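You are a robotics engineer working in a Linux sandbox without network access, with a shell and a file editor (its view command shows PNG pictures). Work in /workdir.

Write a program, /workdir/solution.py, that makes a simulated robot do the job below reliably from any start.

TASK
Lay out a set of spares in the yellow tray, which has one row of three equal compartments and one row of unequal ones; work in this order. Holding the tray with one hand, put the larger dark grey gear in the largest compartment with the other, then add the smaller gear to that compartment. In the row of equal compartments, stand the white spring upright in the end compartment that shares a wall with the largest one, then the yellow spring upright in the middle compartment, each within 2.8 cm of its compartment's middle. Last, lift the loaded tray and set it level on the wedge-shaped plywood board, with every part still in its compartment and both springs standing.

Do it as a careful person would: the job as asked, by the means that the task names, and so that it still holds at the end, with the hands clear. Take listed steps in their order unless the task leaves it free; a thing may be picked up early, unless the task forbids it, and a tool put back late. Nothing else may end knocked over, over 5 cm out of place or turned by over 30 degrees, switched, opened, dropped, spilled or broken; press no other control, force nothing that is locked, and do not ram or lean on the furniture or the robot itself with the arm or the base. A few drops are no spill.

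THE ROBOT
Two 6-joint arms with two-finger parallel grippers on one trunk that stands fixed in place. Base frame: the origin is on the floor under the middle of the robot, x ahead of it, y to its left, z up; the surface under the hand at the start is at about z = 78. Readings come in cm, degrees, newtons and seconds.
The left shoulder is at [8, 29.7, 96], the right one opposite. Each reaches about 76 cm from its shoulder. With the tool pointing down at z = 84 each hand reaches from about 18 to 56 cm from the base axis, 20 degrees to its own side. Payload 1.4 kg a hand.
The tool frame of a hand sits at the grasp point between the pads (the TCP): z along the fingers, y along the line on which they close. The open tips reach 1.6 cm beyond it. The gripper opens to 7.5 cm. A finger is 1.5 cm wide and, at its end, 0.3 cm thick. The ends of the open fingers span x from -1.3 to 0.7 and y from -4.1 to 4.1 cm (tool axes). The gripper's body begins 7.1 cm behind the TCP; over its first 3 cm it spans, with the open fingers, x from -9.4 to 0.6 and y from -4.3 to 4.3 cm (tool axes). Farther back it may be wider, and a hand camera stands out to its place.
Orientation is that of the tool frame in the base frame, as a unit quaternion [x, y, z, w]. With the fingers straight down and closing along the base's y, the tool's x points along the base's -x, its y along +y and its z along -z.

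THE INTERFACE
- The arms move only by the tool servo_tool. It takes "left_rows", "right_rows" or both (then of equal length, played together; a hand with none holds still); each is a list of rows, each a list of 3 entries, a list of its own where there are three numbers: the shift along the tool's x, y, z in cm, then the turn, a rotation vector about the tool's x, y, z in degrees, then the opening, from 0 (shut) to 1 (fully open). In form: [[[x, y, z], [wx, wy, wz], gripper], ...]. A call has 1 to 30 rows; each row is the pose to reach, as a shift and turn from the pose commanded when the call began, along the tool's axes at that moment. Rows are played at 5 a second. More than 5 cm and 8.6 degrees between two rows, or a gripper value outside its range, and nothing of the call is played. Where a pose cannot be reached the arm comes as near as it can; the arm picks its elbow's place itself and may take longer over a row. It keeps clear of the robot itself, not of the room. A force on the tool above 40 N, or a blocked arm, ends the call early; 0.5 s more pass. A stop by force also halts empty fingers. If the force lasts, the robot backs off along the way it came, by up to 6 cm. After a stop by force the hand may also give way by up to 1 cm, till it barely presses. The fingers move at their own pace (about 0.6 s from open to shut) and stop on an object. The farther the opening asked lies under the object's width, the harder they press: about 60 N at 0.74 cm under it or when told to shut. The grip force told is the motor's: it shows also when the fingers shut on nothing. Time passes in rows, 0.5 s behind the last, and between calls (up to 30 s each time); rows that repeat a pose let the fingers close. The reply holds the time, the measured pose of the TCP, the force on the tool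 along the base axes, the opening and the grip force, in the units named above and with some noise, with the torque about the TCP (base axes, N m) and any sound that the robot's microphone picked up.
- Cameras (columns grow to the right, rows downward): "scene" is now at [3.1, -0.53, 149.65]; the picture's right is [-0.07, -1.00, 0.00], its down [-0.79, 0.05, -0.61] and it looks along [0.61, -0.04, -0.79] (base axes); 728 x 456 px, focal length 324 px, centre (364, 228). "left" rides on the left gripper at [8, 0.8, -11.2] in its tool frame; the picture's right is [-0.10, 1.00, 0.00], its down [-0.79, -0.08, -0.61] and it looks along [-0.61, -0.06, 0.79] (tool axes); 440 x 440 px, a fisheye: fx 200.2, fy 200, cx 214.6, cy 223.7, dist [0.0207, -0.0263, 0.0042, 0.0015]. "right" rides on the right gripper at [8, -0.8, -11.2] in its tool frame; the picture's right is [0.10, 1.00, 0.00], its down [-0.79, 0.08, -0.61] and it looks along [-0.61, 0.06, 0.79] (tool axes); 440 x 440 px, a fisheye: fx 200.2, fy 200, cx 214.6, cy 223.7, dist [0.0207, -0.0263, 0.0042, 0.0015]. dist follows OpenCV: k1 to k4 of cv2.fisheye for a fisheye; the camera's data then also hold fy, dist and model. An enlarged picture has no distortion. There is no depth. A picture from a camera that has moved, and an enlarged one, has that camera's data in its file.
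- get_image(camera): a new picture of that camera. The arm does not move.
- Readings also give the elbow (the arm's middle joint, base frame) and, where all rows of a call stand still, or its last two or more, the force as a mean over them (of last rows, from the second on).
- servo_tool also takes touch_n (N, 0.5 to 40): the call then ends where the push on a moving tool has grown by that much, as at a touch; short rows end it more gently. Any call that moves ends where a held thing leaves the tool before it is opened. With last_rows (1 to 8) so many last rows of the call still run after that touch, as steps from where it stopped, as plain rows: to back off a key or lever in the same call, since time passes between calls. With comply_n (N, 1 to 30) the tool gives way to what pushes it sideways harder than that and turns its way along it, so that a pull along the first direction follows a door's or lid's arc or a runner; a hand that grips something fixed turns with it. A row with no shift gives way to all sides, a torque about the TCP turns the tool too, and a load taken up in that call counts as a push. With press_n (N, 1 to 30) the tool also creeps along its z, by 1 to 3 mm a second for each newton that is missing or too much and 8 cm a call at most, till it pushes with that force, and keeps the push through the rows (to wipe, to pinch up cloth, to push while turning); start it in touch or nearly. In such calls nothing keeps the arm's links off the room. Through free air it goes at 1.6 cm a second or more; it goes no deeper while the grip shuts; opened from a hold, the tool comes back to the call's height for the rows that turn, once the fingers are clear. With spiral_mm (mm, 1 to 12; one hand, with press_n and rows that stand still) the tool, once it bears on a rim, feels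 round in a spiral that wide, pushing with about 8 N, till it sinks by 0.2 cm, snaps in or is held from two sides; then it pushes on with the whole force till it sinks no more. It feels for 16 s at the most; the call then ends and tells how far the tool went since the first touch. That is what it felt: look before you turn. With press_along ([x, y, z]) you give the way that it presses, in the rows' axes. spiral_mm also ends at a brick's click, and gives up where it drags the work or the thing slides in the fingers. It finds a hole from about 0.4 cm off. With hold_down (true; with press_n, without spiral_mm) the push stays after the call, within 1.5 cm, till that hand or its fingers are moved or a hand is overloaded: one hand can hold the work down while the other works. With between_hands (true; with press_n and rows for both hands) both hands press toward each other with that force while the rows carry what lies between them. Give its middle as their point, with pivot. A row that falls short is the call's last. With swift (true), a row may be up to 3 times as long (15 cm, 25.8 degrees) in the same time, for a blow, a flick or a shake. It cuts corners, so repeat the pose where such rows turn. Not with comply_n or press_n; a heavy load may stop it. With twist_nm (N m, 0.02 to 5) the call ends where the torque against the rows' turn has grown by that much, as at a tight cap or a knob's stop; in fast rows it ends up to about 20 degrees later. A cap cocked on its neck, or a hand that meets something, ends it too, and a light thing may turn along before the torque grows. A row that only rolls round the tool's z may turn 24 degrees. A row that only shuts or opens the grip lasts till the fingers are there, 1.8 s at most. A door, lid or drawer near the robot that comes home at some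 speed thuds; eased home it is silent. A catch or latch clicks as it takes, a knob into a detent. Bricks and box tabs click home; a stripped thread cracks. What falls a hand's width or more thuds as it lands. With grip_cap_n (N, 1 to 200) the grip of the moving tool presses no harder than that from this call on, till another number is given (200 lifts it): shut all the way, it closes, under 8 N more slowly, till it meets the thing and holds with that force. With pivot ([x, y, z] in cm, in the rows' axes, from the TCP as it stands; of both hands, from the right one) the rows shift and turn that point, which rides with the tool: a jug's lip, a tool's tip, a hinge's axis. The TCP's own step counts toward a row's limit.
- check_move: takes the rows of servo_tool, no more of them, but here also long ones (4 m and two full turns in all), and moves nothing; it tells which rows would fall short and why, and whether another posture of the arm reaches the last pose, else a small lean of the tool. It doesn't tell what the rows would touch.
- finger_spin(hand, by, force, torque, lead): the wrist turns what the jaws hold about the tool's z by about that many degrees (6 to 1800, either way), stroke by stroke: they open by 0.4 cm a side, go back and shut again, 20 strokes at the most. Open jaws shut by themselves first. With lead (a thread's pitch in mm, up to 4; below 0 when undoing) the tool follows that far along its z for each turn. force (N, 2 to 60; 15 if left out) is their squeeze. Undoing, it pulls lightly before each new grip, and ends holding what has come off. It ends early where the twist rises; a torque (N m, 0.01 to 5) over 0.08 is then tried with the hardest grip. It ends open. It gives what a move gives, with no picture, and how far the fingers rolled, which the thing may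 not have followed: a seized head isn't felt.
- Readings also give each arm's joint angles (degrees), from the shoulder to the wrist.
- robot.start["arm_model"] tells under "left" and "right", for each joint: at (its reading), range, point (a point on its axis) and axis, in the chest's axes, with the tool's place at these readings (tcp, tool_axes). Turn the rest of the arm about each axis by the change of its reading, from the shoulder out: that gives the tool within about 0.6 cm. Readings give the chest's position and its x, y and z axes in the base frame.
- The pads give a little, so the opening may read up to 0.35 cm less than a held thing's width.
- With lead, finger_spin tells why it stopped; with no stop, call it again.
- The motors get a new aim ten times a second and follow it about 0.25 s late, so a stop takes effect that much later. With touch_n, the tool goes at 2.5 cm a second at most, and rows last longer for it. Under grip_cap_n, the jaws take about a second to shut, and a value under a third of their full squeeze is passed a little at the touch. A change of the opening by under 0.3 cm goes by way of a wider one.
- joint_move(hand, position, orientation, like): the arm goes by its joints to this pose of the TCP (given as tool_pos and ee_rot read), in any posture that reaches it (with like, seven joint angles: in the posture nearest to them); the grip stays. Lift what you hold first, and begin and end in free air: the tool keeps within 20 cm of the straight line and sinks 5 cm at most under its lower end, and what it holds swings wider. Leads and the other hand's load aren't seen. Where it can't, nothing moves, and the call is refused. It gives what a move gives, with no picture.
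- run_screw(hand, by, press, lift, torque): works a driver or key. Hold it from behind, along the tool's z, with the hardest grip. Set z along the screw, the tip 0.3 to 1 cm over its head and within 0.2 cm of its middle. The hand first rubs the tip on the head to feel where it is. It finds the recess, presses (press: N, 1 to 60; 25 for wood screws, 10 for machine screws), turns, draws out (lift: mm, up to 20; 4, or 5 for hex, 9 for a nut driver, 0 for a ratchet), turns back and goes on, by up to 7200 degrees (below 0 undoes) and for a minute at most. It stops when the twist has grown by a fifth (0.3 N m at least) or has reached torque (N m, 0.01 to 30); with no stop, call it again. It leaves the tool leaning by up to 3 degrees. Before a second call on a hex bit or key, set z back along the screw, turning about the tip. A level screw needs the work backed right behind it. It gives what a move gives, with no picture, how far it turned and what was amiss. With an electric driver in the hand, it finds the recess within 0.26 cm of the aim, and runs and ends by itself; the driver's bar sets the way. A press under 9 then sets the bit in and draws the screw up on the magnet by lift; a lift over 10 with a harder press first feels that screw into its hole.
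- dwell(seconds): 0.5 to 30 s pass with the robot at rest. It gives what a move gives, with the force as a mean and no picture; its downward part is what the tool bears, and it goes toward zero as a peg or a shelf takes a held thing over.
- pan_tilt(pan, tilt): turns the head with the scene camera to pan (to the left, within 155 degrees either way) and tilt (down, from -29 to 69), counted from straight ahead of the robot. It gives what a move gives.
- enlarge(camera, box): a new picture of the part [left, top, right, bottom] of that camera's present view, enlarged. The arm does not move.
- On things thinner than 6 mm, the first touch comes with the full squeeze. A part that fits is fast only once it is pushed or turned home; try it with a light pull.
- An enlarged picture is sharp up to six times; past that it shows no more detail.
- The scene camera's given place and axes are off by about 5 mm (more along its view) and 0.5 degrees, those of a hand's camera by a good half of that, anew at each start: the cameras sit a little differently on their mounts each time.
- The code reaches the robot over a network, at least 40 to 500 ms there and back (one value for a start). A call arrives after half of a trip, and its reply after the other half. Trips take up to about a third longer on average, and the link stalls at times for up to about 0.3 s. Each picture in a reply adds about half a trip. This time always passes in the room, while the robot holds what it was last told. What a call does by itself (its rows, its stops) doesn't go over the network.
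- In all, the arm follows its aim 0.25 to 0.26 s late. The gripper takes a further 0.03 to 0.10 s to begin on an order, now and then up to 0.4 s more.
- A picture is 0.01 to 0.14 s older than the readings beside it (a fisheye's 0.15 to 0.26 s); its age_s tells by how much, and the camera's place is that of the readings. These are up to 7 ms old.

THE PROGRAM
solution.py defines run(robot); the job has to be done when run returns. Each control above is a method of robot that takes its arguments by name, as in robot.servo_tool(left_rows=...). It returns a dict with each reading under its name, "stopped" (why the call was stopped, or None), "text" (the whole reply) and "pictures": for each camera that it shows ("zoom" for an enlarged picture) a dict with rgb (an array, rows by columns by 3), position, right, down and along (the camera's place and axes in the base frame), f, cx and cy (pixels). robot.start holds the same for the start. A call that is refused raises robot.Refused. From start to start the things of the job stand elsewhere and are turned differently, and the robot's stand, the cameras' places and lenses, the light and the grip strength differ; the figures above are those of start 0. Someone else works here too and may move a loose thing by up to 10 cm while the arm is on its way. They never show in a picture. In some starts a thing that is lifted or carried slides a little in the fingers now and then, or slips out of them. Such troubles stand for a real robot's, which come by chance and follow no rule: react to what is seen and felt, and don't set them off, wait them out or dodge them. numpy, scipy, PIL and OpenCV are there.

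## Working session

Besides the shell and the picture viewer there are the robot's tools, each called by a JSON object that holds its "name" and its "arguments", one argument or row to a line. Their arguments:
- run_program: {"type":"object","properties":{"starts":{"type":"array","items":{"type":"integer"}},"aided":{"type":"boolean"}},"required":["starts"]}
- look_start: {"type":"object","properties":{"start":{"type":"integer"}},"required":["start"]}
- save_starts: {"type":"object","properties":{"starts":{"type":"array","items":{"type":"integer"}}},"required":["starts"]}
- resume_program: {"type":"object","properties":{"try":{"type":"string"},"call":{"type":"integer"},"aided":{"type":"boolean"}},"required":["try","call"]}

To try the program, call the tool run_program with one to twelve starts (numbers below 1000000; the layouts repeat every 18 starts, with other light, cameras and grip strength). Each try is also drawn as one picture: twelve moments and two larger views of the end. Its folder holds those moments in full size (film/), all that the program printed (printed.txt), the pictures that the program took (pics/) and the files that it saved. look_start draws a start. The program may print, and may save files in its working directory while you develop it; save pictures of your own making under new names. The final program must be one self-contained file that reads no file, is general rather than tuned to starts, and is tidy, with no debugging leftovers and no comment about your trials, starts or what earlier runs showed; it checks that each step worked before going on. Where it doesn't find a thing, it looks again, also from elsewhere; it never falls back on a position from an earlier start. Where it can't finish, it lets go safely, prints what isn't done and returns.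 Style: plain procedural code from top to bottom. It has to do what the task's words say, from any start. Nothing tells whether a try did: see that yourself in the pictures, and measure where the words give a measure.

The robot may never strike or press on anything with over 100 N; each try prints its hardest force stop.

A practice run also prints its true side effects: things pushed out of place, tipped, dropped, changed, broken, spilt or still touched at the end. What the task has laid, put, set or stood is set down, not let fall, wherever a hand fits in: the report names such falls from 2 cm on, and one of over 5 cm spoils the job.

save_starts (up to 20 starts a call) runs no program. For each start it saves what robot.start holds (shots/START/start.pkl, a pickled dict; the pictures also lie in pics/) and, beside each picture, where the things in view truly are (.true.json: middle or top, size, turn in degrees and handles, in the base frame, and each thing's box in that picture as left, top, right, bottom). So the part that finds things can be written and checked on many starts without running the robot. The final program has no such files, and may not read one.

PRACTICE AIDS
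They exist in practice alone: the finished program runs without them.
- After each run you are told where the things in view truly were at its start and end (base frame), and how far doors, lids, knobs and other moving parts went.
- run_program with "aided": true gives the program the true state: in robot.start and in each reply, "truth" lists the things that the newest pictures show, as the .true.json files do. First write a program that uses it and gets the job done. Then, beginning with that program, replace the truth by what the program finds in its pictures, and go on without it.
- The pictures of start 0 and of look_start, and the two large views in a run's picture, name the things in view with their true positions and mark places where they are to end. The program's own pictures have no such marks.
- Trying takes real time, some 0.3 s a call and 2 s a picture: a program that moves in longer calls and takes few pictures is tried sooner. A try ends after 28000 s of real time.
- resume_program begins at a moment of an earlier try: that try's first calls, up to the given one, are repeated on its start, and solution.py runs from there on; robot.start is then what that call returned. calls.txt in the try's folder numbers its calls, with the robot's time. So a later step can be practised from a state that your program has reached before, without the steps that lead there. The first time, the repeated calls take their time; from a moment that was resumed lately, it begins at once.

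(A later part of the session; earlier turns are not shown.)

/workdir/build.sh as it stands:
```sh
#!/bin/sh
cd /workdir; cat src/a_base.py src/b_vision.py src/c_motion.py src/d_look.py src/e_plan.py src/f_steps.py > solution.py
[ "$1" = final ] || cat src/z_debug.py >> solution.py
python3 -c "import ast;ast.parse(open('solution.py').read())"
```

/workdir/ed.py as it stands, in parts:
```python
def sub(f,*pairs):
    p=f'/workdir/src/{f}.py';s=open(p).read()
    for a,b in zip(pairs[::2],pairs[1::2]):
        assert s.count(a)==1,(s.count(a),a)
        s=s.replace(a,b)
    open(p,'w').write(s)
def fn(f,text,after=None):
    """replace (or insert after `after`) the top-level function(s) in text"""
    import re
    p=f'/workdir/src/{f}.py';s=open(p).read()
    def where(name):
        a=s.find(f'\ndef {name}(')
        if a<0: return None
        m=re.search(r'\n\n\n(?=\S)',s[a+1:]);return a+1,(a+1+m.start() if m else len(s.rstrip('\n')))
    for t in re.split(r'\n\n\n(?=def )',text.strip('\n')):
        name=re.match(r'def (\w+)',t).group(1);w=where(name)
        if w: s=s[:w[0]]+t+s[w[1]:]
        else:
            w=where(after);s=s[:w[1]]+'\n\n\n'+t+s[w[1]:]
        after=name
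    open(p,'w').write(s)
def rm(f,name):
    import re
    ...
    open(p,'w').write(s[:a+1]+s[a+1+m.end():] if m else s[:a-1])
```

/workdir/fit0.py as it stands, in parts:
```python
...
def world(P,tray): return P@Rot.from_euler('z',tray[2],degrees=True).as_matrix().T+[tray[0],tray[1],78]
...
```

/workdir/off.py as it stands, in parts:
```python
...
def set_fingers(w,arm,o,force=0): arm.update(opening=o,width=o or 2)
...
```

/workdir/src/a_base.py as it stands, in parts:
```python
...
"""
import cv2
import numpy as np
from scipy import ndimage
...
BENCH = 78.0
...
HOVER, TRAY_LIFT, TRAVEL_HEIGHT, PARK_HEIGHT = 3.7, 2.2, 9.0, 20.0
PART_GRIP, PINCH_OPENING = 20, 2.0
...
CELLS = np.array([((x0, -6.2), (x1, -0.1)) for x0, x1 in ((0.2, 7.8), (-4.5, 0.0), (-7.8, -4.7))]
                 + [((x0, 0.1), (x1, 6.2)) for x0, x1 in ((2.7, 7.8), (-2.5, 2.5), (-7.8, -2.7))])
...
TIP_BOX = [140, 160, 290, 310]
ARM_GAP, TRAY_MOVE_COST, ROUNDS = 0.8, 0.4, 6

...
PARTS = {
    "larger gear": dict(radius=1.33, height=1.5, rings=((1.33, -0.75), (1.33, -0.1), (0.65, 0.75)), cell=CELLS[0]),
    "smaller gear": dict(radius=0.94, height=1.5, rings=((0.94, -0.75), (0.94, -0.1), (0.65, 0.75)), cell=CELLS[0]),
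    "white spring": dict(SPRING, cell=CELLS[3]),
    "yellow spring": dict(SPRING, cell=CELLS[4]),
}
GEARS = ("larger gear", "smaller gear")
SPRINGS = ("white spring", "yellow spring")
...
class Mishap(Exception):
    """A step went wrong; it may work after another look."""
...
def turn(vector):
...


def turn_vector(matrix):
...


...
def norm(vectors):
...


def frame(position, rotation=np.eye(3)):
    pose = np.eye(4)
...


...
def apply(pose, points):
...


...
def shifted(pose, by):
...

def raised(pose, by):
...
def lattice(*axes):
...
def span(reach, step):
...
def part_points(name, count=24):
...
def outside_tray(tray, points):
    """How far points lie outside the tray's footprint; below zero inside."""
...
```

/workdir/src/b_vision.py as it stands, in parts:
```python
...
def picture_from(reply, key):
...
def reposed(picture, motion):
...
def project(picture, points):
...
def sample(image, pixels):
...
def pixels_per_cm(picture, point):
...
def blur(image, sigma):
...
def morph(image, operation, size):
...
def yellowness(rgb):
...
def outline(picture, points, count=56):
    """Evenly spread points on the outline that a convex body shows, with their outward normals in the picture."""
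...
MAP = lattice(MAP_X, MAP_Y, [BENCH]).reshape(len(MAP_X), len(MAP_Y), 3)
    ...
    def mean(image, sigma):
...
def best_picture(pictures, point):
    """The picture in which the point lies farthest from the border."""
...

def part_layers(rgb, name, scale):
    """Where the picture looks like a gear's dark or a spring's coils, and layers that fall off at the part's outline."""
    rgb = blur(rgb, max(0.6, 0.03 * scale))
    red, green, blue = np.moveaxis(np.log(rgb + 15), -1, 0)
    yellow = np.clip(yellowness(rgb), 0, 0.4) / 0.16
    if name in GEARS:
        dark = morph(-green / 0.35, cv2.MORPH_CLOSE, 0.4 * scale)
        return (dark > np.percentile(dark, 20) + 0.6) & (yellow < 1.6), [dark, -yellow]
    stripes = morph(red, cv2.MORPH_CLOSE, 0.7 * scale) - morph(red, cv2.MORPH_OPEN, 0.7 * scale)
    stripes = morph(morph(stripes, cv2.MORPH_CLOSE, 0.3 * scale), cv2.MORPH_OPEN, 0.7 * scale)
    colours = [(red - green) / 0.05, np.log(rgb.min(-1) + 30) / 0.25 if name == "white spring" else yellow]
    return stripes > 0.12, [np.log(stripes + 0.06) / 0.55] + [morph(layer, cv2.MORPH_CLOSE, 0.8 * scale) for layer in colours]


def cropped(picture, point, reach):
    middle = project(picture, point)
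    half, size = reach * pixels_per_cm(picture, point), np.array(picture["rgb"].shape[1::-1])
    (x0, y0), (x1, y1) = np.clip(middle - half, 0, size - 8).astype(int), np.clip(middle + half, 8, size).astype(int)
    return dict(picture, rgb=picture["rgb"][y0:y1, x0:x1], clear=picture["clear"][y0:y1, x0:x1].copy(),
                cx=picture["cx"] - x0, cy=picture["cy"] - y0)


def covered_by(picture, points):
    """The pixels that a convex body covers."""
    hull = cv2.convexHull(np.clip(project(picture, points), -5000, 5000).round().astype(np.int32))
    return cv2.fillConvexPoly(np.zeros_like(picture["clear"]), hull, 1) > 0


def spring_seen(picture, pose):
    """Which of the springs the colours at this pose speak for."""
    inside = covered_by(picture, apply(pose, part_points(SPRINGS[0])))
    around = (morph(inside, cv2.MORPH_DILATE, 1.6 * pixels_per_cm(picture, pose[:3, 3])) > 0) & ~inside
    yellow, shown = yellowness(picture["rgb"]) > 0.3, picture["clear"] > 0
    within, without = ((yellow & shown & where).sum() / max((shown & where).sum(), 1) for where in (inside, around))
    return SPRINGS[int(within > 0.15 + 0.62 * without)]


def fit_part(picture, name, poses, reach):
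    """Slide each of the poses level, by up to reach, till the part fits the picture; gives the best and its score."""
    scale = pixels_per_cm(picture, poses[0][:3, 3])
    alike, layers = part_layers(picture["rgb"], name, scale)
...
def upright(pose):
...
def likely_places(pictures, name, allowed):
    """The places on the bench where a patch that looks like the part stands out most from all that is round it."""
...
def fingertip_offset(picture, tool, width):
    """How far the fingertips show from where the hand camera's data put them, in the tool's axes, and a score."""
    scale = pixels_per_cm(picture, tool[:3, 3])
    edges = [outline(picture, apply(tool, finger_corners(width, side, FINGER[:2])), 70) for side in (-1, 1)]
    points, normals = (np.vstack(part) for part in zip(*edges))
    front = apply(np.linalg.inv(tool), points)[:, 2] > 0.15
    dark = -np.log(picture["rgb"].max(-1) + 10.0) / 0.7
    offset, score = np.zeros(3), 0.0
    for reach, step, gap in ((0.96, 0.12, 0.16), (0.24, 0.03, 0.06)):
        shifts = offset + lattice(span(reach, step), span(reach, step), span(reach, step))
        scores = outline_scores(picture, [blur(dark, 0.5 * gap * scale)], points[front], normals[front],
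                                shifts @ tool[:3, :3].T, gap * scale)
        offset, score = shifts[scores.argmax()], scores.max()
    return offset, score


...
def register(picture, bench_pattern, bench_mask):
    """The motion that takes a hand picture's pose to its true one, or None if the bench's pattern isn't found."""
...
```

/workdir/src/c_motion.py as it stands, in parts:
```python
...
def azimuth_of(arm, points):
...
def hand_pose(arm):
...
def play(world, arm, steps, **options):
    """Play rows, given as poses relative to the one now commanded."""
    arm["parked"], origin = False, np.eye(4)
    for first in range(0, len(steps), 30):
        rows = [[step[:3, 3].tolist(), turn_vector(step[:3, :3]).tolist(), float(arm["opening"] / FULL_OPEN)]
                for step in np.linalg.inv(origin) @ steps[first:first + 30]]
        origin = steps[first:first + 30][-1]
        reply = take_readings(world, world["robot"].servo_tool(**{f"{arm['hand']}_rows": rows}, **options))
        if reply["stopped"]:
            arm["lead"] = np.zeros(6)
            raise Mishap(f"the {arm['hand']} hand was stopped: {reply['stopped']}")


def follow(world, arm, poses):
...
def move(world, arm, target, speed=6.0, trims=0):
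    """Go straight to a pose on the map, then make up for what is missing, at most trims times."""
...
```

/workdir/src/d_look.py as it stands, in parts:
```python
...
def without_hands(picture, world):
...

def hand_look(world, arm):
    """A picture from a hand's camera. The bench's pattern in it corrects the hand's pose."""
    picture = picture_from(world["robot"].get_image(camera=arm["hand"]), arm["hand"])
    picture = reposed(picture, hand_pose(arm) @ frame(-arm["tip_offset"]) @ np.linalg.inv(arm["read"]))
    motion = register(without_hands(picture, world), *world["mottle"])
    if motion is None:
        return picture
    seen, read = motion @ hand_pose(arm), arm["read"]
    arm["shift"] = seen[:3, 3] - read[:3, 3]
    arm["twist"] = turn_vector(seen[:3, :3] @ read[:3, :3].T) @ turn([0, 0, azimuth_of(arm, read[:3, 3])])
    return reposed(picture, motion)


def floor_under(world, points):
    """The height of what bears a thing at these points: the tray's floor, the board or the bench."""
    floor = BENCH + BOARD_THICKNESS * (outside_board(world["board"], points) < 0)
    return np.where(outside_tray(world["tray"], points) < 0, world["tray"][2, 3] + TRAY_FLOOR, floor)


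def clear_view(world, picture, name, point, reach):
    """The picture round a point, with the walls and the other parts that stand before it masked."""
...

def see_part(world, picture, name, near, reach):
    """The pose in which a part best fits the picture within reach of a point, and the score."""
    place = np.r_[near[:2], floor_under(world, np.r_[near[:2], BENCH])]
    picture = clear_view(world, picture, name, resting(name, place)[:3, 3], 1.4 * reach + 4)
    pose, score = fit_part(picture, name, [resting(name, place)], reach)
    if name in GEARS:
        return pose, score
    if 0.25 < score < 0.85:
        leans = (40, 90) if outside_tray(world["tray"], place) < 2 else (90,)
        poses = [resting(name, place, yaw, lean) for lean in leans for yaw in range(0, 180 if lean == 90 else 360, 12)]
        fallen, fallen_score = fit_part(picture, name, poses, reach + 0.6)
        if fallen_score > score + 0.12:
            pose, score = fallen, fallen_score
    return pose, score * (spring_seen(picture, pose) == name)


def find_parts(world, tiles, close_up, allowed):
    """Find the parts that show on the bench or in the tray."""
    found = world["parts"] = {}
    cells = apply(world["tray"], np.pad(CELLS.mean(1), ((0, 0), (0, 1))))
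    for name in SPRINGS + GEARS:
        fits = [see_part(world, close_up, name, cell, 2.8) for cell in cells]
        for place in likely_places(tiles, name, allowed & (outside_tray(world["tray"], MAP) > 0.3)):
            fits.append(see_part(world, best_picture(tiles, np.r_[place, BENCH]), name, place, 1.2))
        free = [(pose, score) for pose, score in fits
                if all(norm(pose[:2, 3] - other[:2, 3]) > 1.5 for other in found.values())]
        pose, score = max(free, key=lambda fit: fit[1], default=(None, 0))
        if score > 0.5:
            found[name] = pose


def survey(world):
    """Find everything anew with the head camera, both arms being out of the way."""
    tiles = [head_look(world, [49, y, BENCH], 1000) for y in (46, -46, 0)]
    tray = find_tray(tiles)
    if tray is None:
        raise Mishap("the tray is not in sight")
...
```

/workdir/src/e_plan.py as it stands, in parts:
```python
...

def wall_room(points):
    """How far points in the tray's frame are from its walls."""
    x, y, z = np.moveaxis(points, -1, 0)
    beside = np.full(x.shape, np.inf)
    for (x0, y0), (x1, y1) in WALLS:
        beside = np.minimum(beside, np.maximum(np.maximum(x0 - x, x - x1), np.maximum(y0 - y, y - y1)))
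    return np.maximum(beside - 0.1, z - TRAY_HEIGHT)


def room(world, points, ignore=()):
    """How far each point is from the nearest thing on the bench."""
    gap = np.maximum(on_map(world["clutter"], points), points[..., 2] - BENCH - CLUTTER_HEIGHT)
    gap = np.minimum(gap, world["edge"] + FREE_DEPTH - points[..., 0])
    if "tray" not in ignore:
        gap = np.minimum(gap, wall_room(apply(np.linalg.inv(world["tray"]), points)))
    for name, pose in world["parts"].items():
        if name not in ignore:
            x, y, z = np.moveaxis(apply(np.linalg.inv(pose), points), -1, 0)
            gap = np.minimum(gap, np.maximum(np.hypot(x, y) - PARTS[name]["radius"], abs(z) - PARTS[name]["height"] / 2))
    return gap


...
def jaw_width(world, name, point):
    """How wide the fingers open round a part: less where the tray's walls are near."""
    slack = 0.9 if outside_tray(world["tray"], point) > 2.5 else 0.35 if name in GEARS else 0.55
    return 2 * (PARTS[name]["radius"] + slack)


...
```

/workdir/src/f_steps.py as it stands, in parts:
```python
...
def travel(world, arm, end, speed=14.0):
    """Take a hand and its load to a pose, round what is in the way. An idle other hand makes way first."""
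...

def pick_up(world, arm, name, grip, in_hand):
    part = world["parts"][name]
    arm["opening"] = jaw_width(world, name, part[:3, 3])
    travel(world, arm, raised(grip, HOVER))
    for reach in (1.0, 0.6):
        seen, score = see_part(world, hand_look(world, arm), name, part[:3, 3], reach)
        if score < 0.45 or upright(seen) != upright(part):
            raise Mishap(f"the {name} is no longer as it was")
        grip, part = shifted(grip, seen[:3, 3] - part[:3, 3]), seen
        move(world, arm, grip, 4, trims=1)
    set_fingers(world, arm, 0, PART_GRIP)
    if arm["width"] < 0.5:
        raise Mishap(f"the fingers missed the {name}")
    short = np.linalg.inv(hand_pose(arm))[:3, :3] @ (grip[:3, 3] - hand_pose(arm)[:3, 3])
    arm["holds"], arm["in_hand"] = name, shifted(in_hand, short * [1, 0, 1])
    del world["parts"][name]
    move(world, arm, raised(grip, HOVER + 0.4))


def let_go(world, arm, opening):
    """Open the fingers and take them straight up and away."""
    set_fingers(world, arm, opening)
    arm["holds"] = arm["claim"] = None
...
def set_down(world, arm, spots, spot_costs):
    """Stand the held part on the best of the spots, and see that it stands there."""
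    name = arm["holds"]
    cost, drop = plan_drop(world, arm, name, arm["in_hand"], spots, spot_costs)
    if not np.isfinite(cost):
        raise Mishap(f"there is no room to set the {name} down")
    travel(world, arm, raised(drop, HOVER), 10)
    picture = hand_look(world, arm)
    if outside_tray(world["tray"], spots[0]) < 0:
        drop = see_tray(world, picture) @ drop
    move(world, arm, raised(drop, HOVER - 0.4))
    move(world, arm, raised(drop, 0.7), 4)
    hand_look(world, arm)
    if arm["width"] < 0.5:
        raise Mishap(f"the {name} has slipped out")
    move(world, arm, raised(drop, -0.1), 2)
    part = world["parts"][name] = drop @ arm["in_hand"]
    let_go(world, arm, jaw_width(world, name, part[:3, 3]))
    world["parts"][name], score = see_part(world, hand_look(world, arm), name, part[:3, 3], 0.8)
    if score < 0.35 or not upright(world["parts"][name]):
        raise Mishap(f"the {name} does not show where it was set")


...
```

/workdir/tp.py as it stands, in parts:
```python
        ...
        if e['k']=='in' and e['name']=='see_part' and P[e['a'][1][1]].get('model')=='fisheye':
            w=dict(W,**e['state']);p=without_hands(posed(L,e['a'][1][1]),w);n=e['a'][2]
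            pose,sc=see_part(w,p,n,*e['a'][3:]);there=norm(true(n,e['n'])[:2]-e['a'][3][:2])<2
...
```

View /workdir/v/a.png

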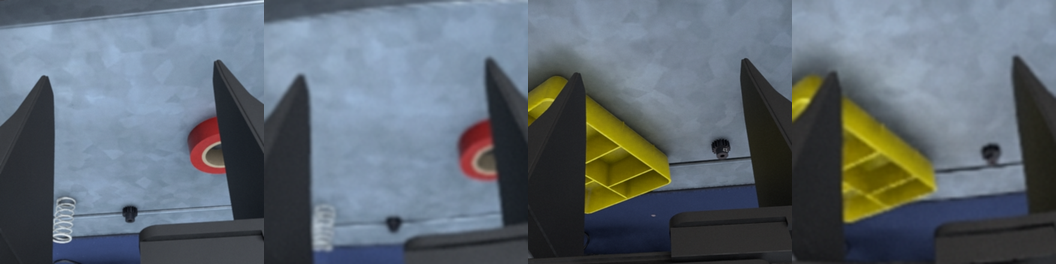

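```bash
cd /workdir && cat > e1.py <<'E'
from ed import *
import re
s=open('src/e_plan.py').read();a=s.index('def wall_room');b=s.index('def room');wr=s[a:b];rm('e_plan','wall_room');fn('a_base',wr,after='outside_tray')
fn('b_vision','''
def part_layers(rgb, name, scale):
    """Where the picture looks like a gear's dark or a spring's coils, and layers that fall off at the part's outline."""
    rgb = blur(rgb, max(0.6, 0.03 * scale))
    red, green, _ = np.moveaxis(np.log(rgb + 15), -1, 0)
    yellow = np.clip(yellowness(rgb), 0, 0.5) / 0.18
    if name in GEARS:
        dark = morph(-green / 0.35, cv2.MORPH_CLOSE, 0.4 * scale)
        darker = dark - np.percentile(dark, 20)
        return (darker > 0.6) & (yellow < 1.6) | (darker > 3), [dark, -yellow]
    bright = morph(rgb, cv2.MORPH_CLOSE, 0.7 * scale)
    stripes = (bright - morph(rgb, cv2.MORPH_OPEN, 0.7 * scale)).max(-1) / (bright.max(-1) + 15)
    stripes = morph(morph(stripes, cv2.MORPH_CLOSE, 0.3 * scale), cv2.MORPH_OPEN, 0.7 * scale)
    colours = [(red - green) / 0.05, np.log(rgb.min(-1) + 30) / 0.25 if name == "white spring" else yellow]
    colours = [morph(layer, cv2.MORPH_CLOSE, 0.8 * scale) for layer in colours]
    return stripes > 0.11, [np.log(stripes + 0.06) / 0.5] + colours


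def share_at(picture, mask, pixels):
    """For each row of pixels, the share of them that lies in the mask."""
    shown = sample(picture["clear"], pixels)
    return (sample(mask.astype(np.uint8), pixels) * shown).sum(1) / np.maximum(shown.sum(1), 0.3 * shown.shape[1])


def fit_part(picture, name, poses, reach, tray):
    """Slide each of the poses level, by up to reach, till the part fits the picture; gives the best and its score."""
    scale = pixels_per_cm(picture, poses[0][:3, 3])
    alike, layers = part_layers(picture["rgb"], name, scale)
    core = np.outer(span(0.35, 0.175), [0, 0, PARTS[name]["height"]])
    fits = [(pose, 0.0) for pose in poses]
    for reach, step, gap in ((reach, 0.2, 0.22), (0.24, 0.04, 0.1)):
        soft = [blur(layer, 0.45 * gap * scale) for layer in layers]
        shifts = lattice(span(reach, step), span(reach, step), [0])
        tried = []
        for pose, _ in fits:
            points, normals = outline(picture, apply(pose, part_points(name)))
            pixels = project(picture, points + shifts[:, None])
            middle = pixels.mean(1, keepdims=True)
            inner = middle + (pixels - middle) * np.resize([0.25, 0.7, 0.5], len(points))[:, None]
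            filled = share_at(picture, alike, inner) - 0.6 * share_at(picture, alike, pixels + 0.45 * scale * normals)
            scores = np.maximum(filled, 0) * outline_scores(picture, soft, pixels, normals, max(gap * scale, 1.4))
            core_points = apply(np.linalg.inv(tray), apply(pose, core) + shifts[:, None])
            scores *= wall_room(core_points).min(1) > 0.45 * PARTS[name]["radius"]
            tried.append((shifted(pose, shifts[scores.argmax()]), float(scores.max())))
        fits = sorted(tried, key=lambda fit: -fit[1])[:4]
    return fits[0]


def resting(name, place, yaw=0.0, lean=0.0):
    """The pose of a part over a place on the floor: upright, or tipped by lean toward yaw."""
    rotation = turn([0, 0, yaw]) @ turn([0, lean, 0])
    return frame(np.add(place, [0, 0, -(part_points(name) @ rotation[2]).min()]), rotation)


def outline_scores(picture, layers, pixels, normals, gap):
    """For each row of pixels on an outline, the share of it across which one of the layers falls off outward."""
    inner, outer = pixels - gap * normals, pixels + gap * normals
    fall = np.max([sample(layer, inner) - sample(layer, outer) for layer in layers], 0)
    shown = sample(picture["clear"], inner) * sample(picture["clear"], outer)
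    return (np.tanh(fall) * shown).sum(1) / np.maximum(shown.sum(1), 0.4 * len(normals))
''')
sub('b_vision','''        scores = outline_scores(picture, [blur(dark, 0.5 * gap * scale)], points[front], normals[front],
                                shifts @ tool[:3, :3].T, gap * scale)
''','''        pixels = project(picture, points[front] + shifts[:, None] @ tool[:3, :3].T)
        scores = outline_scores(picture, [blur(dark, 0.5 * gap * scale)], pixels, normals[front], gap * scale)
''')
fn('d_look','''
def hand_picture(world, arm, picture):
    """A picture from a hand's camera, placed on the map."""
    picture = reposed(picture, hand_pose(arm) @ frame(-arm["tip_offset"]) @ np.linalg.inv(arm["read"]))
    return without_hands(picture, world)
''',after='without_hands')
fn('d_look','''
def hand_look(world, arm):
    """A picture from a hand's camera. The bench's pattern in it corrects the hand's pose."""
    picture = hand_picture(world, arm, picture_from(world["robot"].get_image(camera=arm["hand"]), arm["hand"]))
    motion = register(picture, *world["mottle"])
    if motion is None:
        return picture
    seen, read = motion @ hand_pose(arm), arm["read"]
    arm["shift"] = seen[:3, 3] - read[:3, 3]
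    arm["twist"] = turn_vector(seen[:3, :3] @ read[:3, :3].T) @ turn([0, 0, azimuth_of(arm, read[:3, 3])])
    return reposed(picture, motion)


def hand_close_up(world, arm, wide, point):
    """An enlargement of the hand camera's present wide picture round a point."""
    half = min(4.8 * pixels_per_cm(wide, point), 110)
    middle = np.clip(project(wide, point), half, np.array(wide["rgb"].shape[1::-1]) - half)
    box = [int(edge) for edge in np.r_[middle - half, middle + half]]
    return hand_picture(world, arm, picture_from(world["robot"].enlarge(camera=arm["hand"], box=box), "zoom"))
''')
fn('d_look','''
def see_part(world, picture, name, near, reach):
    """The pose in which a part best fits the picture within reach of a point, and the score."""
    place = np.r_[near[:2], floor_under(world, np.r_[near[:2], BENCH])]
    picture = clear_view(world, picture, name, resting(name, place)[:3, 3], 1.4 * reach + 4)
    pose, score = fit_part(picture, name, [resting(name, place)], reach, world["tray"])
    if 0.12 < score < 0.75:
        leans = (115,) if name in GEARS else (32, 48, 90) if outside_tray(world["tray"], place) < 2 else (90,)
        poses = [resting(name, place, yaw, lean) for lean in leans for yaw in range(0, 180 if lean == 90 else 360, 12)]
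        fallen, fallen_score = fit_part(picture, name, poses + [resting(name, place, 0, 180)], reach + 0.6, world["tray"])
        if fallen_score > score + 0.1:
            pose, score = fallen, fallen_score
    if name in GEARS:
        return resting(name, np.r_[pose[:2, 3], place[2]]), score
    return pose, score * (spring_seen(picture, pose) == name)


def look_at_part(world, arm, name, reach):
    """Where a hand's camera shows a part, and the score."""
    point = world["parts"][name][:3, 3]
    return see_part(world, hand_close_up(world, arm, hand_look(world, arm), point), name, point, reach)


def find_parts(world, tiles, close_up, allowed):
    """Find the parts that show on the bench or in the tray, no two of them in one place."""
    world["parts"], options = {}, []
    cells = apply(world["tray"], np.pad(CELLS.mean(1), ((0, 0), (0, 1))))
    for name in PARTS:
        fits = [see_part(world, close_up, name, cell, 2.8) for cell in cells]
        for place in likely_places(tiles, name, allowed & (outside_tray(world["tray"], MAP) > 0.3)):
            fits.append(see_part(world, best_picture(tiles, np.r_[place, BENCH]), name, place, 1.2))
        options.append([(name, pose, score) for pose, score in fits if score > 0.4] + [None])
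    choices = [[fit for fit in choice if fit] for choice in product(*options)]
    choices = [choice for choice in choices if all(norm(a[1][:2, 3] - b[1][:2, 3]) > 1.6 for a, b in combinations(choice, 2))]
    world["parts"] = {name: pose for name, pose, _ in max(choices, key=lambda choice: sum(fit[2] for fit in choice))}
''')
sub('a_base','import cv2\n','from itertools import combinations, product\n\nimport cv2\n')
sub('c_motion','''            arm["lead"] = np.zeros(6)
''','''            arm["lead"] = np.zeros(6)
            if "left the tool" in reply["stopped"]:
                arm["holds"] = None
''')
fn('f_steps','''
def pick_up(world, arm, name, grip, in_hand):
    part = world["parts"][name]
    arm["opening"] = jaw_width(world, name, part[:3, 3])
    travel(world, arm, raised(grip, HOVER))
    seen, score = look_at_part(world, arm, name, 1.0)
    if score < 0.3 or upright(seen) != upright(part):
        raise Mishap(f"the {name} is no longer as it was")
    grip, world["parts"][name] = shifted(grip, seen[:3, 3] - part[:3, 3]), seen
    move(world, arm, grip, 4, trims=1)
    closer, score = look_at_part(world, arm, name, 0.6)
    if score > 0.55 and upright(closer) == upright(seen):
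        grip = shifted(grip, closer[:3, 3] - seen[:3, 3])
    move(world, arm, grip, 4, trims=1)
    set_fingers(world, arm, 0, PART_GRIP)
    if arm["width"] < 0.5:
        raise Mishap(f"the fingers missed the {name}")
    short = np.linalg.inv(hand_pose(arm))[:3, :3] @ (grip[:3, 3] - hand_pose(arm)[:3, 3])
    arm["holds"], arm["in_hand"] = name, shifted(in_hand, short * [1, 0, 1])
    del world["parts"][name]
    move(world, arm, raised(grip, HOVER + 0.4))
''')
sub('f_steps','''see_part(world, hand_look(world, arm), name, part[:3, 3], 0.8)
    if score < 0.35''','''look_at_part(world, arm, name, 0.8)
    if score < 0.25''','''    picture = hand_look(world, arm)
    if outside_tray(world["tray"], spots[0]) < 0:''','''    picture = hand_look(world, arm)
    if name in SPRINGS:
        hand_close_up(world, arm, picture, (hand_pose(arm) @ arm["in_hand"])[:3, 3])
    if outside_tray(world["tray"], spots[0]) < 0:''')
E
python3 e1.py; python3 tp.py 009_start0 009_start3 009_start16; cat offall.sh; sed -n 1,200p off.py
```

```text
009_start0 9 L76/66 S95/39 W90/39 Y99/27 10s
009_start0 156 L97/44 S97/39 W88/70 Y99/19 8s
009_start3 8 L83/63 S93/52 W88/48 Y99/18 7s
009_start16 8 L80/71 S77/45 W83/33 Y99/14 7s
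009_start16 88 L95/38 S96/43 W84/68 Y99/13 8s
009_start16 158 L96/41 S94/42 W83/73 Y66/15 8s
hand larger gear False 18 18 17 11 6 5 5 2 2 0 0 0 0 0 []
hand larger gear True 37[t3:68] 45[t0:110] 46[16:47] 48[t0:57] 54 56 59 59 59 63 72 80 83 87 []
hand smaller gear False 10 4 2 2 2 1 0 0 0 0 0 0 0 0 []
hand smaller gear True 11[t3:190] 17[t3:139] 19[t3:166] 27[t3:111] 28[t3:217] 35[t3:84] 59 65 71 77 81 82 82 83 []
hand white spring False 2 0 0 0 0 0 0 0 -0 0 []
hand white spring True 37[16:82] 42[16:91] 45[t0:159] 51 59 59 60 64 65 65 92 []
hand yellow spring False 2 0 0 []
hand yellow spring True 52 79 86 []
(python3 off.py $1 0 1 2 3 4 5 6 7 8 > v/o1 2>&1 & python3 off.py $1 9 10 11 12 13 14 15 16 17 > v/o2 2>&1; wait); cat v/o1 v/o2
"""offline planning test with an ideal robot: python3 off.py seed layouts..."""
import os;os.environ['OMP_NUM_THREADS']='1';os.environ['OPENBLAS_NUM_THREADS']='1'
from lg import *;import json,sys,time
code(globals())
EDGE={0:32,1:37,2:37,3:37,4:37,5:42,6:32,7:32,8:32}
def things(s):
    d={}
    for c in ['scene','left','right']:
        for t in json.load(open(f'shots/{s}/pics/000_{c}.true.json'))['things']:
            if 'centre' in t: d[t['name'],tuple(t['centre'])]=t
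    return list(d.values())
BOARD=np.array([(-6.8,-11.8,0),(6.8,-5,0),(-.2,12.1,0),(-5.7,5.8,0)])
def make(s,seed):
    st=pickle.load(open(f'shots/{s}/start.pkl','rb'));T=things(s);rng=np.random.default_rng(seed*100+s)
    w=dict(parts={},**{h:new_arm(st,h) for h in SIDE})
    wh=[t['centre'][0] for t in T if t['name'].endswith('left wheel')];wr=[t['centre'][0] for t in T if 'wrench' in t['name']]
    w['edge']=EDGE.get(s) or (wh[0]-45.2 if wh else wr[0]-39 if wr else 32)
    cl=MAP[...,0]>w['edge']+33;sp=list(rng.permutation(SPRINGS))
    for t in T:
        c=t['centre']
        if t['name']=='parts tray': w['tray']=level_frame(*c[:2],t['yaw'])
        if 'plywood' in t['name']: w['board']=apply(level_frame(*c[:2],t['yaw']),BOARD)[:,:2]
        if 'tape' in t['name']: cl|=norm(MAP[...,:2]-c[:2]-[.6,.6])<3.8
        if 'gear' in t['name']: n=GEARS[t['size'][0]<2.3];w['parts'][n]=resting(n,[*c[:2],BENCH])
        if 'spring' in t['name']: n=str(sp.pop());w['parts'][n]=resting(n,[*c[:2],BENCH])
    w['clutter']=distance_from(cl);note=''
    if seed:
        n=list(PARTS)[rng.integers(4)]
        for _ in range(99):
            p=w['parts'][n][:3,3]+turn([0,0,rng.uniform(0,360)])[:,0]*rng.uniform(5,10);p[2]=BENCH
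            if room(w,p+[0,0,.5],[n])>2.5 and outside_tray(w['tray'],p)>2.5 and outside_board(w['board'],p)>2 and p[0]>w['edge']+2: break
        fall=n in SPRINGS and seed%2==0
        w['parts'][n]=resting(n,p,rng.uniform(0,360),90*fall);note=f'{n}{p[:2].round()}'+'L'*fall
    for h in SIDE: w[h].update(read=drawn_in(w[h],75*SIDE[h]),width=7.5,parked=True)
    return w,note
OUT=[]
def follow(w,arm,poses):
    j=joint_room(arm,np.array(poses)).min()
    if j<-3: OUT.append(f'!joint{j:.0f}')
    o=other_arm(w,arm)
    g=arm_gaps(arm,np.array(poses),o,o['read'][None]).min()
    if g<.5: OUT.append(f'!gap{g:.1f}')
    arm.update(read=poses[-1],parked=False)
    if not arm['holds']: arm['width']=arm['opening']
def swing(w,arm,az): arm.update(read=drawn_in(arm,az),parked=False)
def set_fingers(w,arm,o,force=0): arm.update(opening=o,width=o or 2)
def hand_look(w,arm): return None
def head_look(*a): return None
def see_held_tray(*a): return None
def see_held_part(*a): return None
def check_board(*a): return None
def watch_parts(*a): return None
def see_part(w,p,n,*a): return w['parts'][n],1
def see_tray(w,p): return np.eye(4)
tl=lambda p:np.degrees(np.arctan2(-p[2,0],-p[2,2]))
_mt=move_tray
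def move_tray(w,arm,pinch,goal):
    OUT.append(f"T{arm['hand'][0]}({goal[0,3]:.0f},{goal[1,3]:.0f},{yaw_of(goal):.0f};{pinch[0,3]:.0f},{pinch[1,3]:.0f},t{tl(pinch):.0f})");_mt(w,arm,pinch,goal)
_lg=let_go
def let_go(w,arm,o):
    n=arm['holds']
    if n in PARTS:
        p=w['parts'][n][:3,3];r=room(w,apply(arm['read'],hand_points(o)),[n]).min();ot=other_arm(w,arm)
        OUT.append(f"{n[0].upper()}{arm['hand'][0]}[t{tl(arm['read']):.0f} "+(f"r{r:.1f}" if outside_tray(w['tray'],p)<0 else f"@{p[0]:.0f},{p[1]:.0f}")+(f" g{arm_gaps(arm,arm['read'][None],ot,ot['read'][None]).min():.0f}" if ot['holds'] else '')+"]")
    _lg(w,arm,o)
if __name__=='__main__':
  for s in map(int,sys.argv[2:]):
    w,note=make(s,int(sys.argv[1]));OUT.clear();t0=time.time()
    try:
        put_in_gears(w)
        for n in SPRINGS: stand_spring(w,n)
        deliver_tray(w)
    except Mishap as e: OUT.append('FAIL '+str(e))
    print(s,note,' '.join(OUT),f'{time.time()-t0:.0f}s',flush=True)
```

```bash
cd /workdir && python3 - <<'E'
from ed import *
sub('b_vision','''        darker = dark - np.percentile(dark, 20)
        return (darker > 0.6) & (yellow < 1.6) | (darker > 3), [dark, -yellow]
''','''        duller = dark - yellow - np.percentile(dark - yellow, 25)
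        return duller > 1.2 + 0.8 * yellow, [dark, -yellow]
''')
sub('a_base','0.8, 0.4, 6','0.8, 0.4, 5')
E
python3 tp.py 009_start0 009_start3 009_start16 && ./build.sh
```

```text
009_start0 9 L56/62 S95/55 W90/39 Y99/27 10s
009_start0 156 L97/34 S87/26 W88/70 Y99/19 9s
009_start3 8 L93/60 S93/62 W88/48 Y99/18 8s
009_start16 8 L60/71 S78/55 W83/33 Y99/14 5s
009_start16 88 L95/61 S90/51 W84/68 Y99/13 7s
009_start16 158 L97/60 S87/52 W83/73 Y66/15 7s
hand larger gear False 17 14 9 6 5 3 2 0 0 0 0 0 0 0 []
hand larger gear True 53 58 61 68 71 72 73 77 79 82 87 89 89 91 []
hand smaller gear False 2 2 1 0 0 0 0 0 0 0 0 0 0 0 []
hand smaller gear True 7[t3:190] 16[t3:166] 17[t3:139] 24[t3:111] 25[t3:217] 34[t3:84] 70 77 81 81 86 86 88 88 []
hand white spring False 2 0 0 0 0 0 0 0 -0 0 []
hand white spring True 37[16:82] 42[16:91] 45[t0:159] 51 59 59 60 64 65 65 92 []
hand yellow spring False 2 0 0 []
hand yellow spring True 52 79 86 []
```

{"name": "run_program", "arguments": {
  "starts": [1,2,4,5,6,7],
  "aided": true
}}

```text
start 1: the program ran to its end; ended at 401 s after 220 calls; force stops 0; side effects: none; picture: runs/010_start1/film.png
truly, at the start (base frame, cm): pinion gear middle [45.9, -19.6, 78.7], turned -100.0 degrees; parts tray middle [59.6, -15.0, 79.5], turned 65.0 degrees; parts tray large compartment top [64.1, -12.8, 78.2], turned 65.0 degrees; pinion gear middle [49.3, 12.0, 78.7], turned -85.0 degrees; shock spring middle [49.6, 3.0, 80.2], turned 51.0 degrees; parts tray top [59.6, -15.0, 78.4], turned 65.0 degrees; shock spring middle [43.3, -0.3, 80.2], turned 172.0 degrees; plywood offcut middle [52.0, -48.1, 78.4], turned 74.0 degrees; insulating tape middle [51.0, 26.5, 78.9], turned -90.0 degrees
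truly, at the end (base frame, cm): pinion gear middle [56.5, -49.8, 79.9], turned -105.0 degrees; parts tray middle [51.7, -47.4, 80.3], turned 31.0 degrees; parts tray large compartment top [56.6, -48.2, 79.0], turned 31.0 degrees; pinion gear middle [57.5, -47.6, 79.9], turned 147.0 degrees; shock spring middle [54.4, -42.5, 81.4], turned -64.0 degrees; parts tray top [51.7, -47.4, 79.2], turned 31.0 degrees; shock spring middle [49.9, -45.0, 81.4], turned 95.0 degrees; plywood offcut middle [52.0, -48.1, 78.4], turned 74.0 degrees
truly, parts that move: rear left body pad turns from -12 (shut) to 12 (open) degrees: -0 at the start, -0 to -0 on the way, -0 at the end; front left wheel hub turns from 0 (shut) to 360 (open) degrees: -0 at the start, -0 to -0 on the way, -0 at the end; front left steering knuckle turns from -18 (shut) to 18 (open) degrees: 0 at the start, 0 to 0 on the way, 0 at the end; rear left wheel hub turns from 0 (shut) to 360 (open) degrees: 0 at the start, 0 to 0 on the way, 0 at the end; motor fan rotor turns from 0 (shut) to 360 (open) degrees: 0 at the start, 0 to 0 on the way, 0 at the end; front left body pad turns from -12 (shut) to 12 (open) degrees: -0 at the start, -0 to -0 on the way, -0 at the end
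Looking again, as the left hand was stopped: stopped in row 7 (left hand): the held thing left the tool; the commanded pose is now the measured one.
Looking again, as the smaller gear is not in sight.
Looking again, as the smaller gear is not in sight.
Looking again, as the smaller gear is not in sight.
Not done: the smaller gear is not in its place

start 2: the program ran to its end; ended at 408 s after 225 calls; force stops 0; side effects: none; picture: runs/010_start2/film.png
truly, at the start (base frame, cm): pinion gear middle [58.9, -23.9, 78.7], turned 107.0 degrees; parts tray middle [48.9, -10.6, 79.5], turned -9.0 degrees; parts tray large compartment top [52.3, -14.4, 78.2], turned -9.0 degrees; pinion gear middle [64.4, 7.8, 78.7], turned -131.0 degrees; shock spring middle [59.9, 16.1, 80.2], turned -77.0 degrees; parts tray top [48.9, -10.6, 78.4], turned -9.0 degrees; shock spring middle [43.3, 6.8, 80.2], turned -152.0 degrees; plywood offcut middle [56.6, -43.1, 78.4], turned 3.0 degrees; insulating tape middle [51.0, 21.9, 78.9], turned -90.0 degrees
truly, at the end (base frame, cm): pinion gear middle [54.4, 5.5, 79.1], turned 125.0 degrees; parts tray middle [48.5, 4.3, 79.5], turned 41.0 degrees; parts tray large compartment top [53.5, 4.5, 78.2], turned 41.0 degrees; pinion gear middle [52.0, 3.2, 79.1], turned 175.0 degrees; shock spring middle [50.5, 10.1, 80.6], turned -43.0 degrees; parts tray top [48.5, 4.3, 78.4], turned 41.0 degrees; shock spring middle [46.7, 6.8, 80.6], turned -160.0 degrees; plywood offcut middle [56.6, -43.1, 78.4], turned 3.0 degrees
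truly, parts that move: front left steering knuckle turns from -18 (shut) to 18 (open) degrees: 0 at the start, 0 to 0 on the way, 0 at the end; rear left body pad turns from -12 (shut) to 12 (open) degrees: -0 at the start, -0 to -0 on the way, -0 at the end; motor fan rotor turns from 0 (shut) to 360 (open) degrees: 0 at the start, 0 to 0 on the way, 0 at the end; rear left wheel hub turns from 0 (shut) to 360 (open) degrees: 0 at the start, 0 to 0 on the way, 0 at the end; left battery strap turns from 0 (shut) to 100 (open) degrees: -0 at the start, -0 to -0 on the way, -0 at the end; front left wheel hub turns from 0 (shut) to 360 (open) degrees: -0 at the start, -0 to -0 on the way, -0 at the end; front left body pad turns from -12 (shut) to 12 (open) degrees: -0 at the start, -0 to -0 on the way, -0 at the end
Looking again, as the larger gear is no longer as it was.
Looking again, as neither hand can take the smaller gear.
Looking again, as neither hand can take the white spring.
Looking again, as neither hand can take the white spring.
Not done: the white spring is not in its place; the tray is not on the board

start 4: the program ran to its end; ended at 64 s after 36 calls; force stops 0; side effects: none; picture: runs/010_start4/film.png
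truly, at the start (base frame, cm): pinion gear middle [39.4, -0.5, 78.7], turned -77.0 degrees; parts tray middle [45.8, 14.6, 79.5], turned 52.0 degrees; parts tray large compartment top [50.7, 15.7, 78.2], turned 52.0 degrees; pinion gear middle [44.9, 38.0, 78.7], turned 27.0 degrees; shock spring middle [60.8, 19.8, 80.2], turned -148.0 degrees; parts tray top [45.8, 14.6, 78.4], turned 52.0 degrees; shock spring middle [57.4, 32.4, 80.2], turned -112.0 degrees; plywood offcut middle [49.0, -24.1, 78.4], turned 152.0 degrees; insulating tape middle [51.0, 46.3, 78.9], turned -90.0 degrees
truly, at the end (base frame, cm): pinion gear middle [39.4, -0.5, 78.7], turned -77.0 degrees; parts tray middle [45.8, 14.6, 79.5], turned 52.0 degrees; parts tray large compartment top [50.7, 15.7, 78.2], turned 52.0 degrees; pinion gear middle [44.9, 38.0, 78.7], turned 27.0 degrees; shock spring middle [60.8, 19.8, 80.2], turned -148.0 degrees; parts tray top [45.8, 14.6, 78.4], turned 52.0 degrees; shock spring middle [57.4, 32.4, 80.2], turned -112.0 degrees; plywood offcut middle [49.0, -24.1, 78.4], turned 152.0 degrees; insulating tape middle [51.0, 46.3, 78.9], turned -90.0 degrees
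truly, parts that move: front left steering knuckle turns from -18 (shut) to 18 (open) degrees: 0 at the start, 0 to 0 on the way, 0 at the end; rear left body pad turns from -12 (shut) to 12 (open) degrees: -0 at the start, -0 to -0 on the way, -0 at the end
Looking again, as neither hand can take the larger gear.
Looking again, as neither hand can take the larger gear.
Looking again, as neither hand can take the larger gear.
Looking again, as neither hand can take the larger gear.
Looking again, as neither hand can take the larger gear.
Not done: the larger gear is not in its place; the smaller gear is not in its place; the white spring is not in its place; the yellow spring is not in its place; the tray is not on the board

start 5: the program ran to its end; ended at 583 s after 283 calls; force stops 0; side effects: marker was pushed out of place; picture: runs/010_start5/film.png
truly, at the start (base frame, cm): pinion gear middle [51.0, -15.0, 78.7], turned -90.0 degrees; parts tray middle [53.8, -2.5, 79.5], turned 22.0 degrees; parts tray large compartment top [58.6, -4.1, 78.2], turned 22.0 degrees; pinion gear middle [62.4, 36.0, 78.7], turned 128.0 degrees; shock spring middle [54.9, 13.2, 80.2], turned -54.0 degrees; parts tray top [53.8, -2.5, 78.4], turned 22.0 degrees; shock spring middle [46.8, 27.0, 80.2], turned 51.0 degrees; plywood offcut middle [58.0, -34.5, 78.4], turned 158.0 degrees
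truly, at the end (base frame, cm): pinion gear middle [55.0, 1.2, 79.1], turned -61.0 degrees; parts tray middle [51.3, -2.5, 79.5], turned 105.0 degrees; parts tray large compartment top [53.4, 2.1, 78.2], turned 105.0 degrees; pinion gear middle [52.8, 3.0, 79.1], turned 73.0 degrees; shock spring middle [47.1, 0.8, 80.6], turned 119.0 degrees; parts tray top [51.3, -2.5, 78.4], turned 105.0 degrees; shock spring middle [46.8, 27.0, 80.2], turned 51.0 degrees; plywood offcut middle [58.0, -34.5, 78.4], turned 158.0 degrees
truly, parts that move: front left steering knuckle turns from -18 (shut) to 18 (open) degrees: 0 at the start, 0 to 0 on the way, 0 at the end; thermometer trigger slides from 0 (shut) to 4 (open) mm: -0 at the start, -0 to -0 on the way, -0 at the end; rear left body pad turns from -12 (shut) to 12 (open) degrees: -0 at the start, -0 to -0 on the way, -0 at the end; motor fan rotor turns from 0 (shut) to 360 (open) degrees: 0 at the start, 0 to 0 on the way, 0 at the end; rear left wheel hub turns from 0 (shut) to 360 (open) degrees: 0 at the start, 0 to 0 on the way, 0 at the end
Looking again, as the fingers missed the larger gear.
Looking again, as the left hand was stopped: stopped in row 6 (left hand): the held thing left the tool; the commanded pose is now the measured one.
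Looking again, as the white spring does not show where it was set.
Looking again, as the fingers missed the smaller gear.
Looking again, as the fingers missed the smaller gear.
Not done: the smaller gear is not in its place; the white spring is not in its place; the yellow spring is not in its place; the tray is not on the board

start 6: the program ran to its end; ended at 140 s after 85 calls; force stops 0; side effects: parts tray is still touched; pinion is still touched; picture: runs/010_start6/film.png
truly, at the start (base frame, cm): pinion gear middle [37.8, 6.1, 78.7], turned -97.0 degrees; parts tray middle [45.3, 26.1, 79.5], turned 28.0 degrees; parts tray large compartment top [50.3, 25.1, 78.2], turned 28.0 degrees; pinion gear middle [38.2, 53.6, 78.7], turned 40.0 degrees; shock spring middle [55.6, 44.8, 80.2], turned 2.0 degrees; parts tray top [45.3, 26.1, 78.4], turned 28.0 degrees; shock spring middle [49.6, 44.3, 80.2], turned 171.0 degrees; plywood offcut middle [50.3, -13.4, 78.4], turned -154.0 degrees; insulating tape middle [46.0, 57.9, 78.9], turned -90.0 degrees; hex driver middle [75.3, -37.0, 79.2], turned -2.0 degrees; hex driver middle [75.0, -40.2, 79.2], turned 1.0 degrees; hex driver middle [74.7, -43.4, 79.2], turned 4.0 degrees; wheel wrench middle [71.0, -51.0, 79.3], turned -6.0 degrees; rear left wheel nut middle [75.0, -12.6, 88.0], turned -90.0 degrees; rear left wheel middle [77.2, -12.6, 88.0], turned -90.0 degrees; rear left tyre warmer middle [77.2, -12.6, 87.9], turned -90.0 degrees
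truly, at the end (base frame, cm): pinion gear middle [52.0, 16.4, 79.3], turned -40.0 degrees; parts tray middle [49.5, 11.5, 79.7], turned 120.0 degrees; parts tray large compartment top [50.3, 16.5, 78.4], turned 120.0 degrees; pinion gear middle [38.2, 53.6, 82.7], turned 39.0 degrees; shock spring middle [55.6, 44.8, 80.2], turned 2.0 degrees; parts tray top [49.5, 11.5, 78.6], turned 120.0 degrees; shock spring middle [49.6, 44.3, 80.2], turned 171.0 degrees; plywood offcut middle [50.3, -13.4, 78.4], turned -154.0 degrees; insulating tape middle [46.0, 57.9, 78.9], turned -90.0 degrees; rear left wheel nut middle [75.0, -12.6, 88.0], turned -90.0 degrees; rear left wheel hub middle [76.2, -12.6, 88.0], turned to 0.0 degrees (shut 0.0, open 360.0); front left wheel nut middle [75.0, 20.4, 88.0], turned -90.0 degrees; rear left wheel middle [77.2, -12.6, 88.0], turned -90.0 degrees; rear left tyre warmer middle [77.2, -12.6, 87.9], turned -90.0 degrees; front left wheel middle [77.2, 20.4, 88.0], turned -90.0 degrees; front left tyre warmer middle [77.2, 20.4, 87.9], turned -90.0 degrees
truly, parts that move: front left steering knuckle turns from -18 (shut) to 18 (open) degrees: 0 at the start, 0 to 0 on the way, 0 at the end; front left body pad turns from -12 (shut) to 12 (open) degrees: -0 at the start, -0 to -0 on the way, -0 at the end; rear left wheel hub turns from 0 (shut) to 360 (open) degrees: 0 at the start, 0 to 0 on the way, 0 at the end; motor fan rotor turns from 0 (shut) to 360 (open) degrees: 0 at the start, 0 to 0 on the way, 0 at the end; front left wheel hub turns from 0 (shut) to 360 (open) degrees: -0 at the start, -0 to -0 on the way, -0 at the end
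Looking again, as there is no room to set the smaller gear down.
Looking again, as there is no room to set the smaller gear down.
Looking again, as there is no room to set the smaller gear down.
Looking again, as there is no room to set the smaller gear down.
Looking again, as there is no room to set the smaller gear down.
Traceback (most recent call last):
  File "solution.py", line 1598, in run
    _run(_Spy(robot))
    ~~~~^^^^^^^^^^^^^
  File "solution.py", line 1540, in run
    clear_hands(world)
    ~~~~~~~~~~~^^^^^^^
  File "solution.py", line 1584, in g
    r = f(*a, **kw)
  File "solution.py", line 1501, in clear_hands
    set_down(world, arm, spots, costs + norm(spots - hand_pose(arm)[:3, 3]) / 20)
    ~~~~~~~~^^^^^^^^^^^^^^^^^^^^^^^^^^^^^^^^^^^^^^^^^^^^^^^^^^^^^^^^^^^^^^^^^^^^^
  File "solution.py", line 1584, in g
    r = f(*a, **kw)
  File "solution.py", line 1354, in set_down
    raise Mishap(f"there is no room to set the {name} down")
<run_path>.Mishap: there is no room to set the smaller gear down

start 7: the program ran to its end; ended at 377 s after 230 calls; force stops 0; side effects: none; picture: runs/010_start7/film.png
truly, at the start (base frame, cm): pinion gear middle [46.6, -2.3, 78.7], turned -65.0 degrees; parts tray middle [57.5, 0.9, 79.5], turned -80.0 degrees; parts tray large compartment top [55.0, -3.5, 78.2], turned -80.0 degrees; pinion gear middle [52.6, 23.3, 78.7], turned -171.0 degrees; shock spring middle [52.5, 34.5, 80.2], turned 178.0 degrees; parts tray top [57.5, 0.9, 78.4], turned -80.0 degrees; shock spring middle [49.7, 18.1, 80.2], turned -29.0 degrees; plywood offcut middle [42.7, -29.9, 78.4], turned -137.0 degrees; insulating tape middle [46.0, 42.3, 78.9], turned -90.0 degrees
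truly, at the end (base frame, cm): pinion gear middle [40.2, -27.9, 79.9], turned -105.0 degrees; parts tray middle [42.2, -30.3, 80.3], turned 159.0 degrees; parts tray large compartment top [39.6, -26.0, 79.0], turned 159.0 degrees; pinion gear middle [38.5, -26.1, 79.9], turned -165.0 degrees; shock spring middle [36.2, -31.6, 81.4], turned 151.0 degrees; parts tray top [42.2, -30.3, 79.2], turned 159.0 degrees; shock spring middle [41.0, -33.6, 81.4], turned -90.0 degrees; plywood offcut middle [42.7, -29.9, 78.4], turned -137.0 degrees; insulating tape middle [46.0, 42.3, 78.9], turned -90.0 degrees; marker pen middle [42.0, -88.0, 78.9], turned -70.0 degrees
truly, parts that move: front left steering knuckle turns from -18 (shut) to 18 (open) degrees: 0 at the start, 0 to 0 on the way, 0 at the end; motor fan rotor turns from 0 (shut) to 360 (open) degrees: 0 at the start, 0 to 0 on the way, 0 at the end; rear left wheel hub turns from 0 (shut) to 360 (open) degrees: 0 at the start, 0 to 0 on the way, 0 at the end; rear left body pad turns from -12 (shut) to 12 (open) degrees: -0 at the start, -0 to -0 on the way, -0 at the end; front left wheel hub turns from 0 (shut) to 360 (open) degrees: -0 at the start, -0 to -0 on the way, -0 at the end; front left body pad turns from -12 (shut) to 12 (open) degrees: -0 at the start, -0 to -0 on the way, -0 at the end
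Looking again, as the left hand was stopped: stopped in row 7 (left hand): the held thing left the tool; the commanded pose is now the measured one.
Looking again, as the larger gear is no longer as it was.
Done: the loaded tray stands on the board.
```

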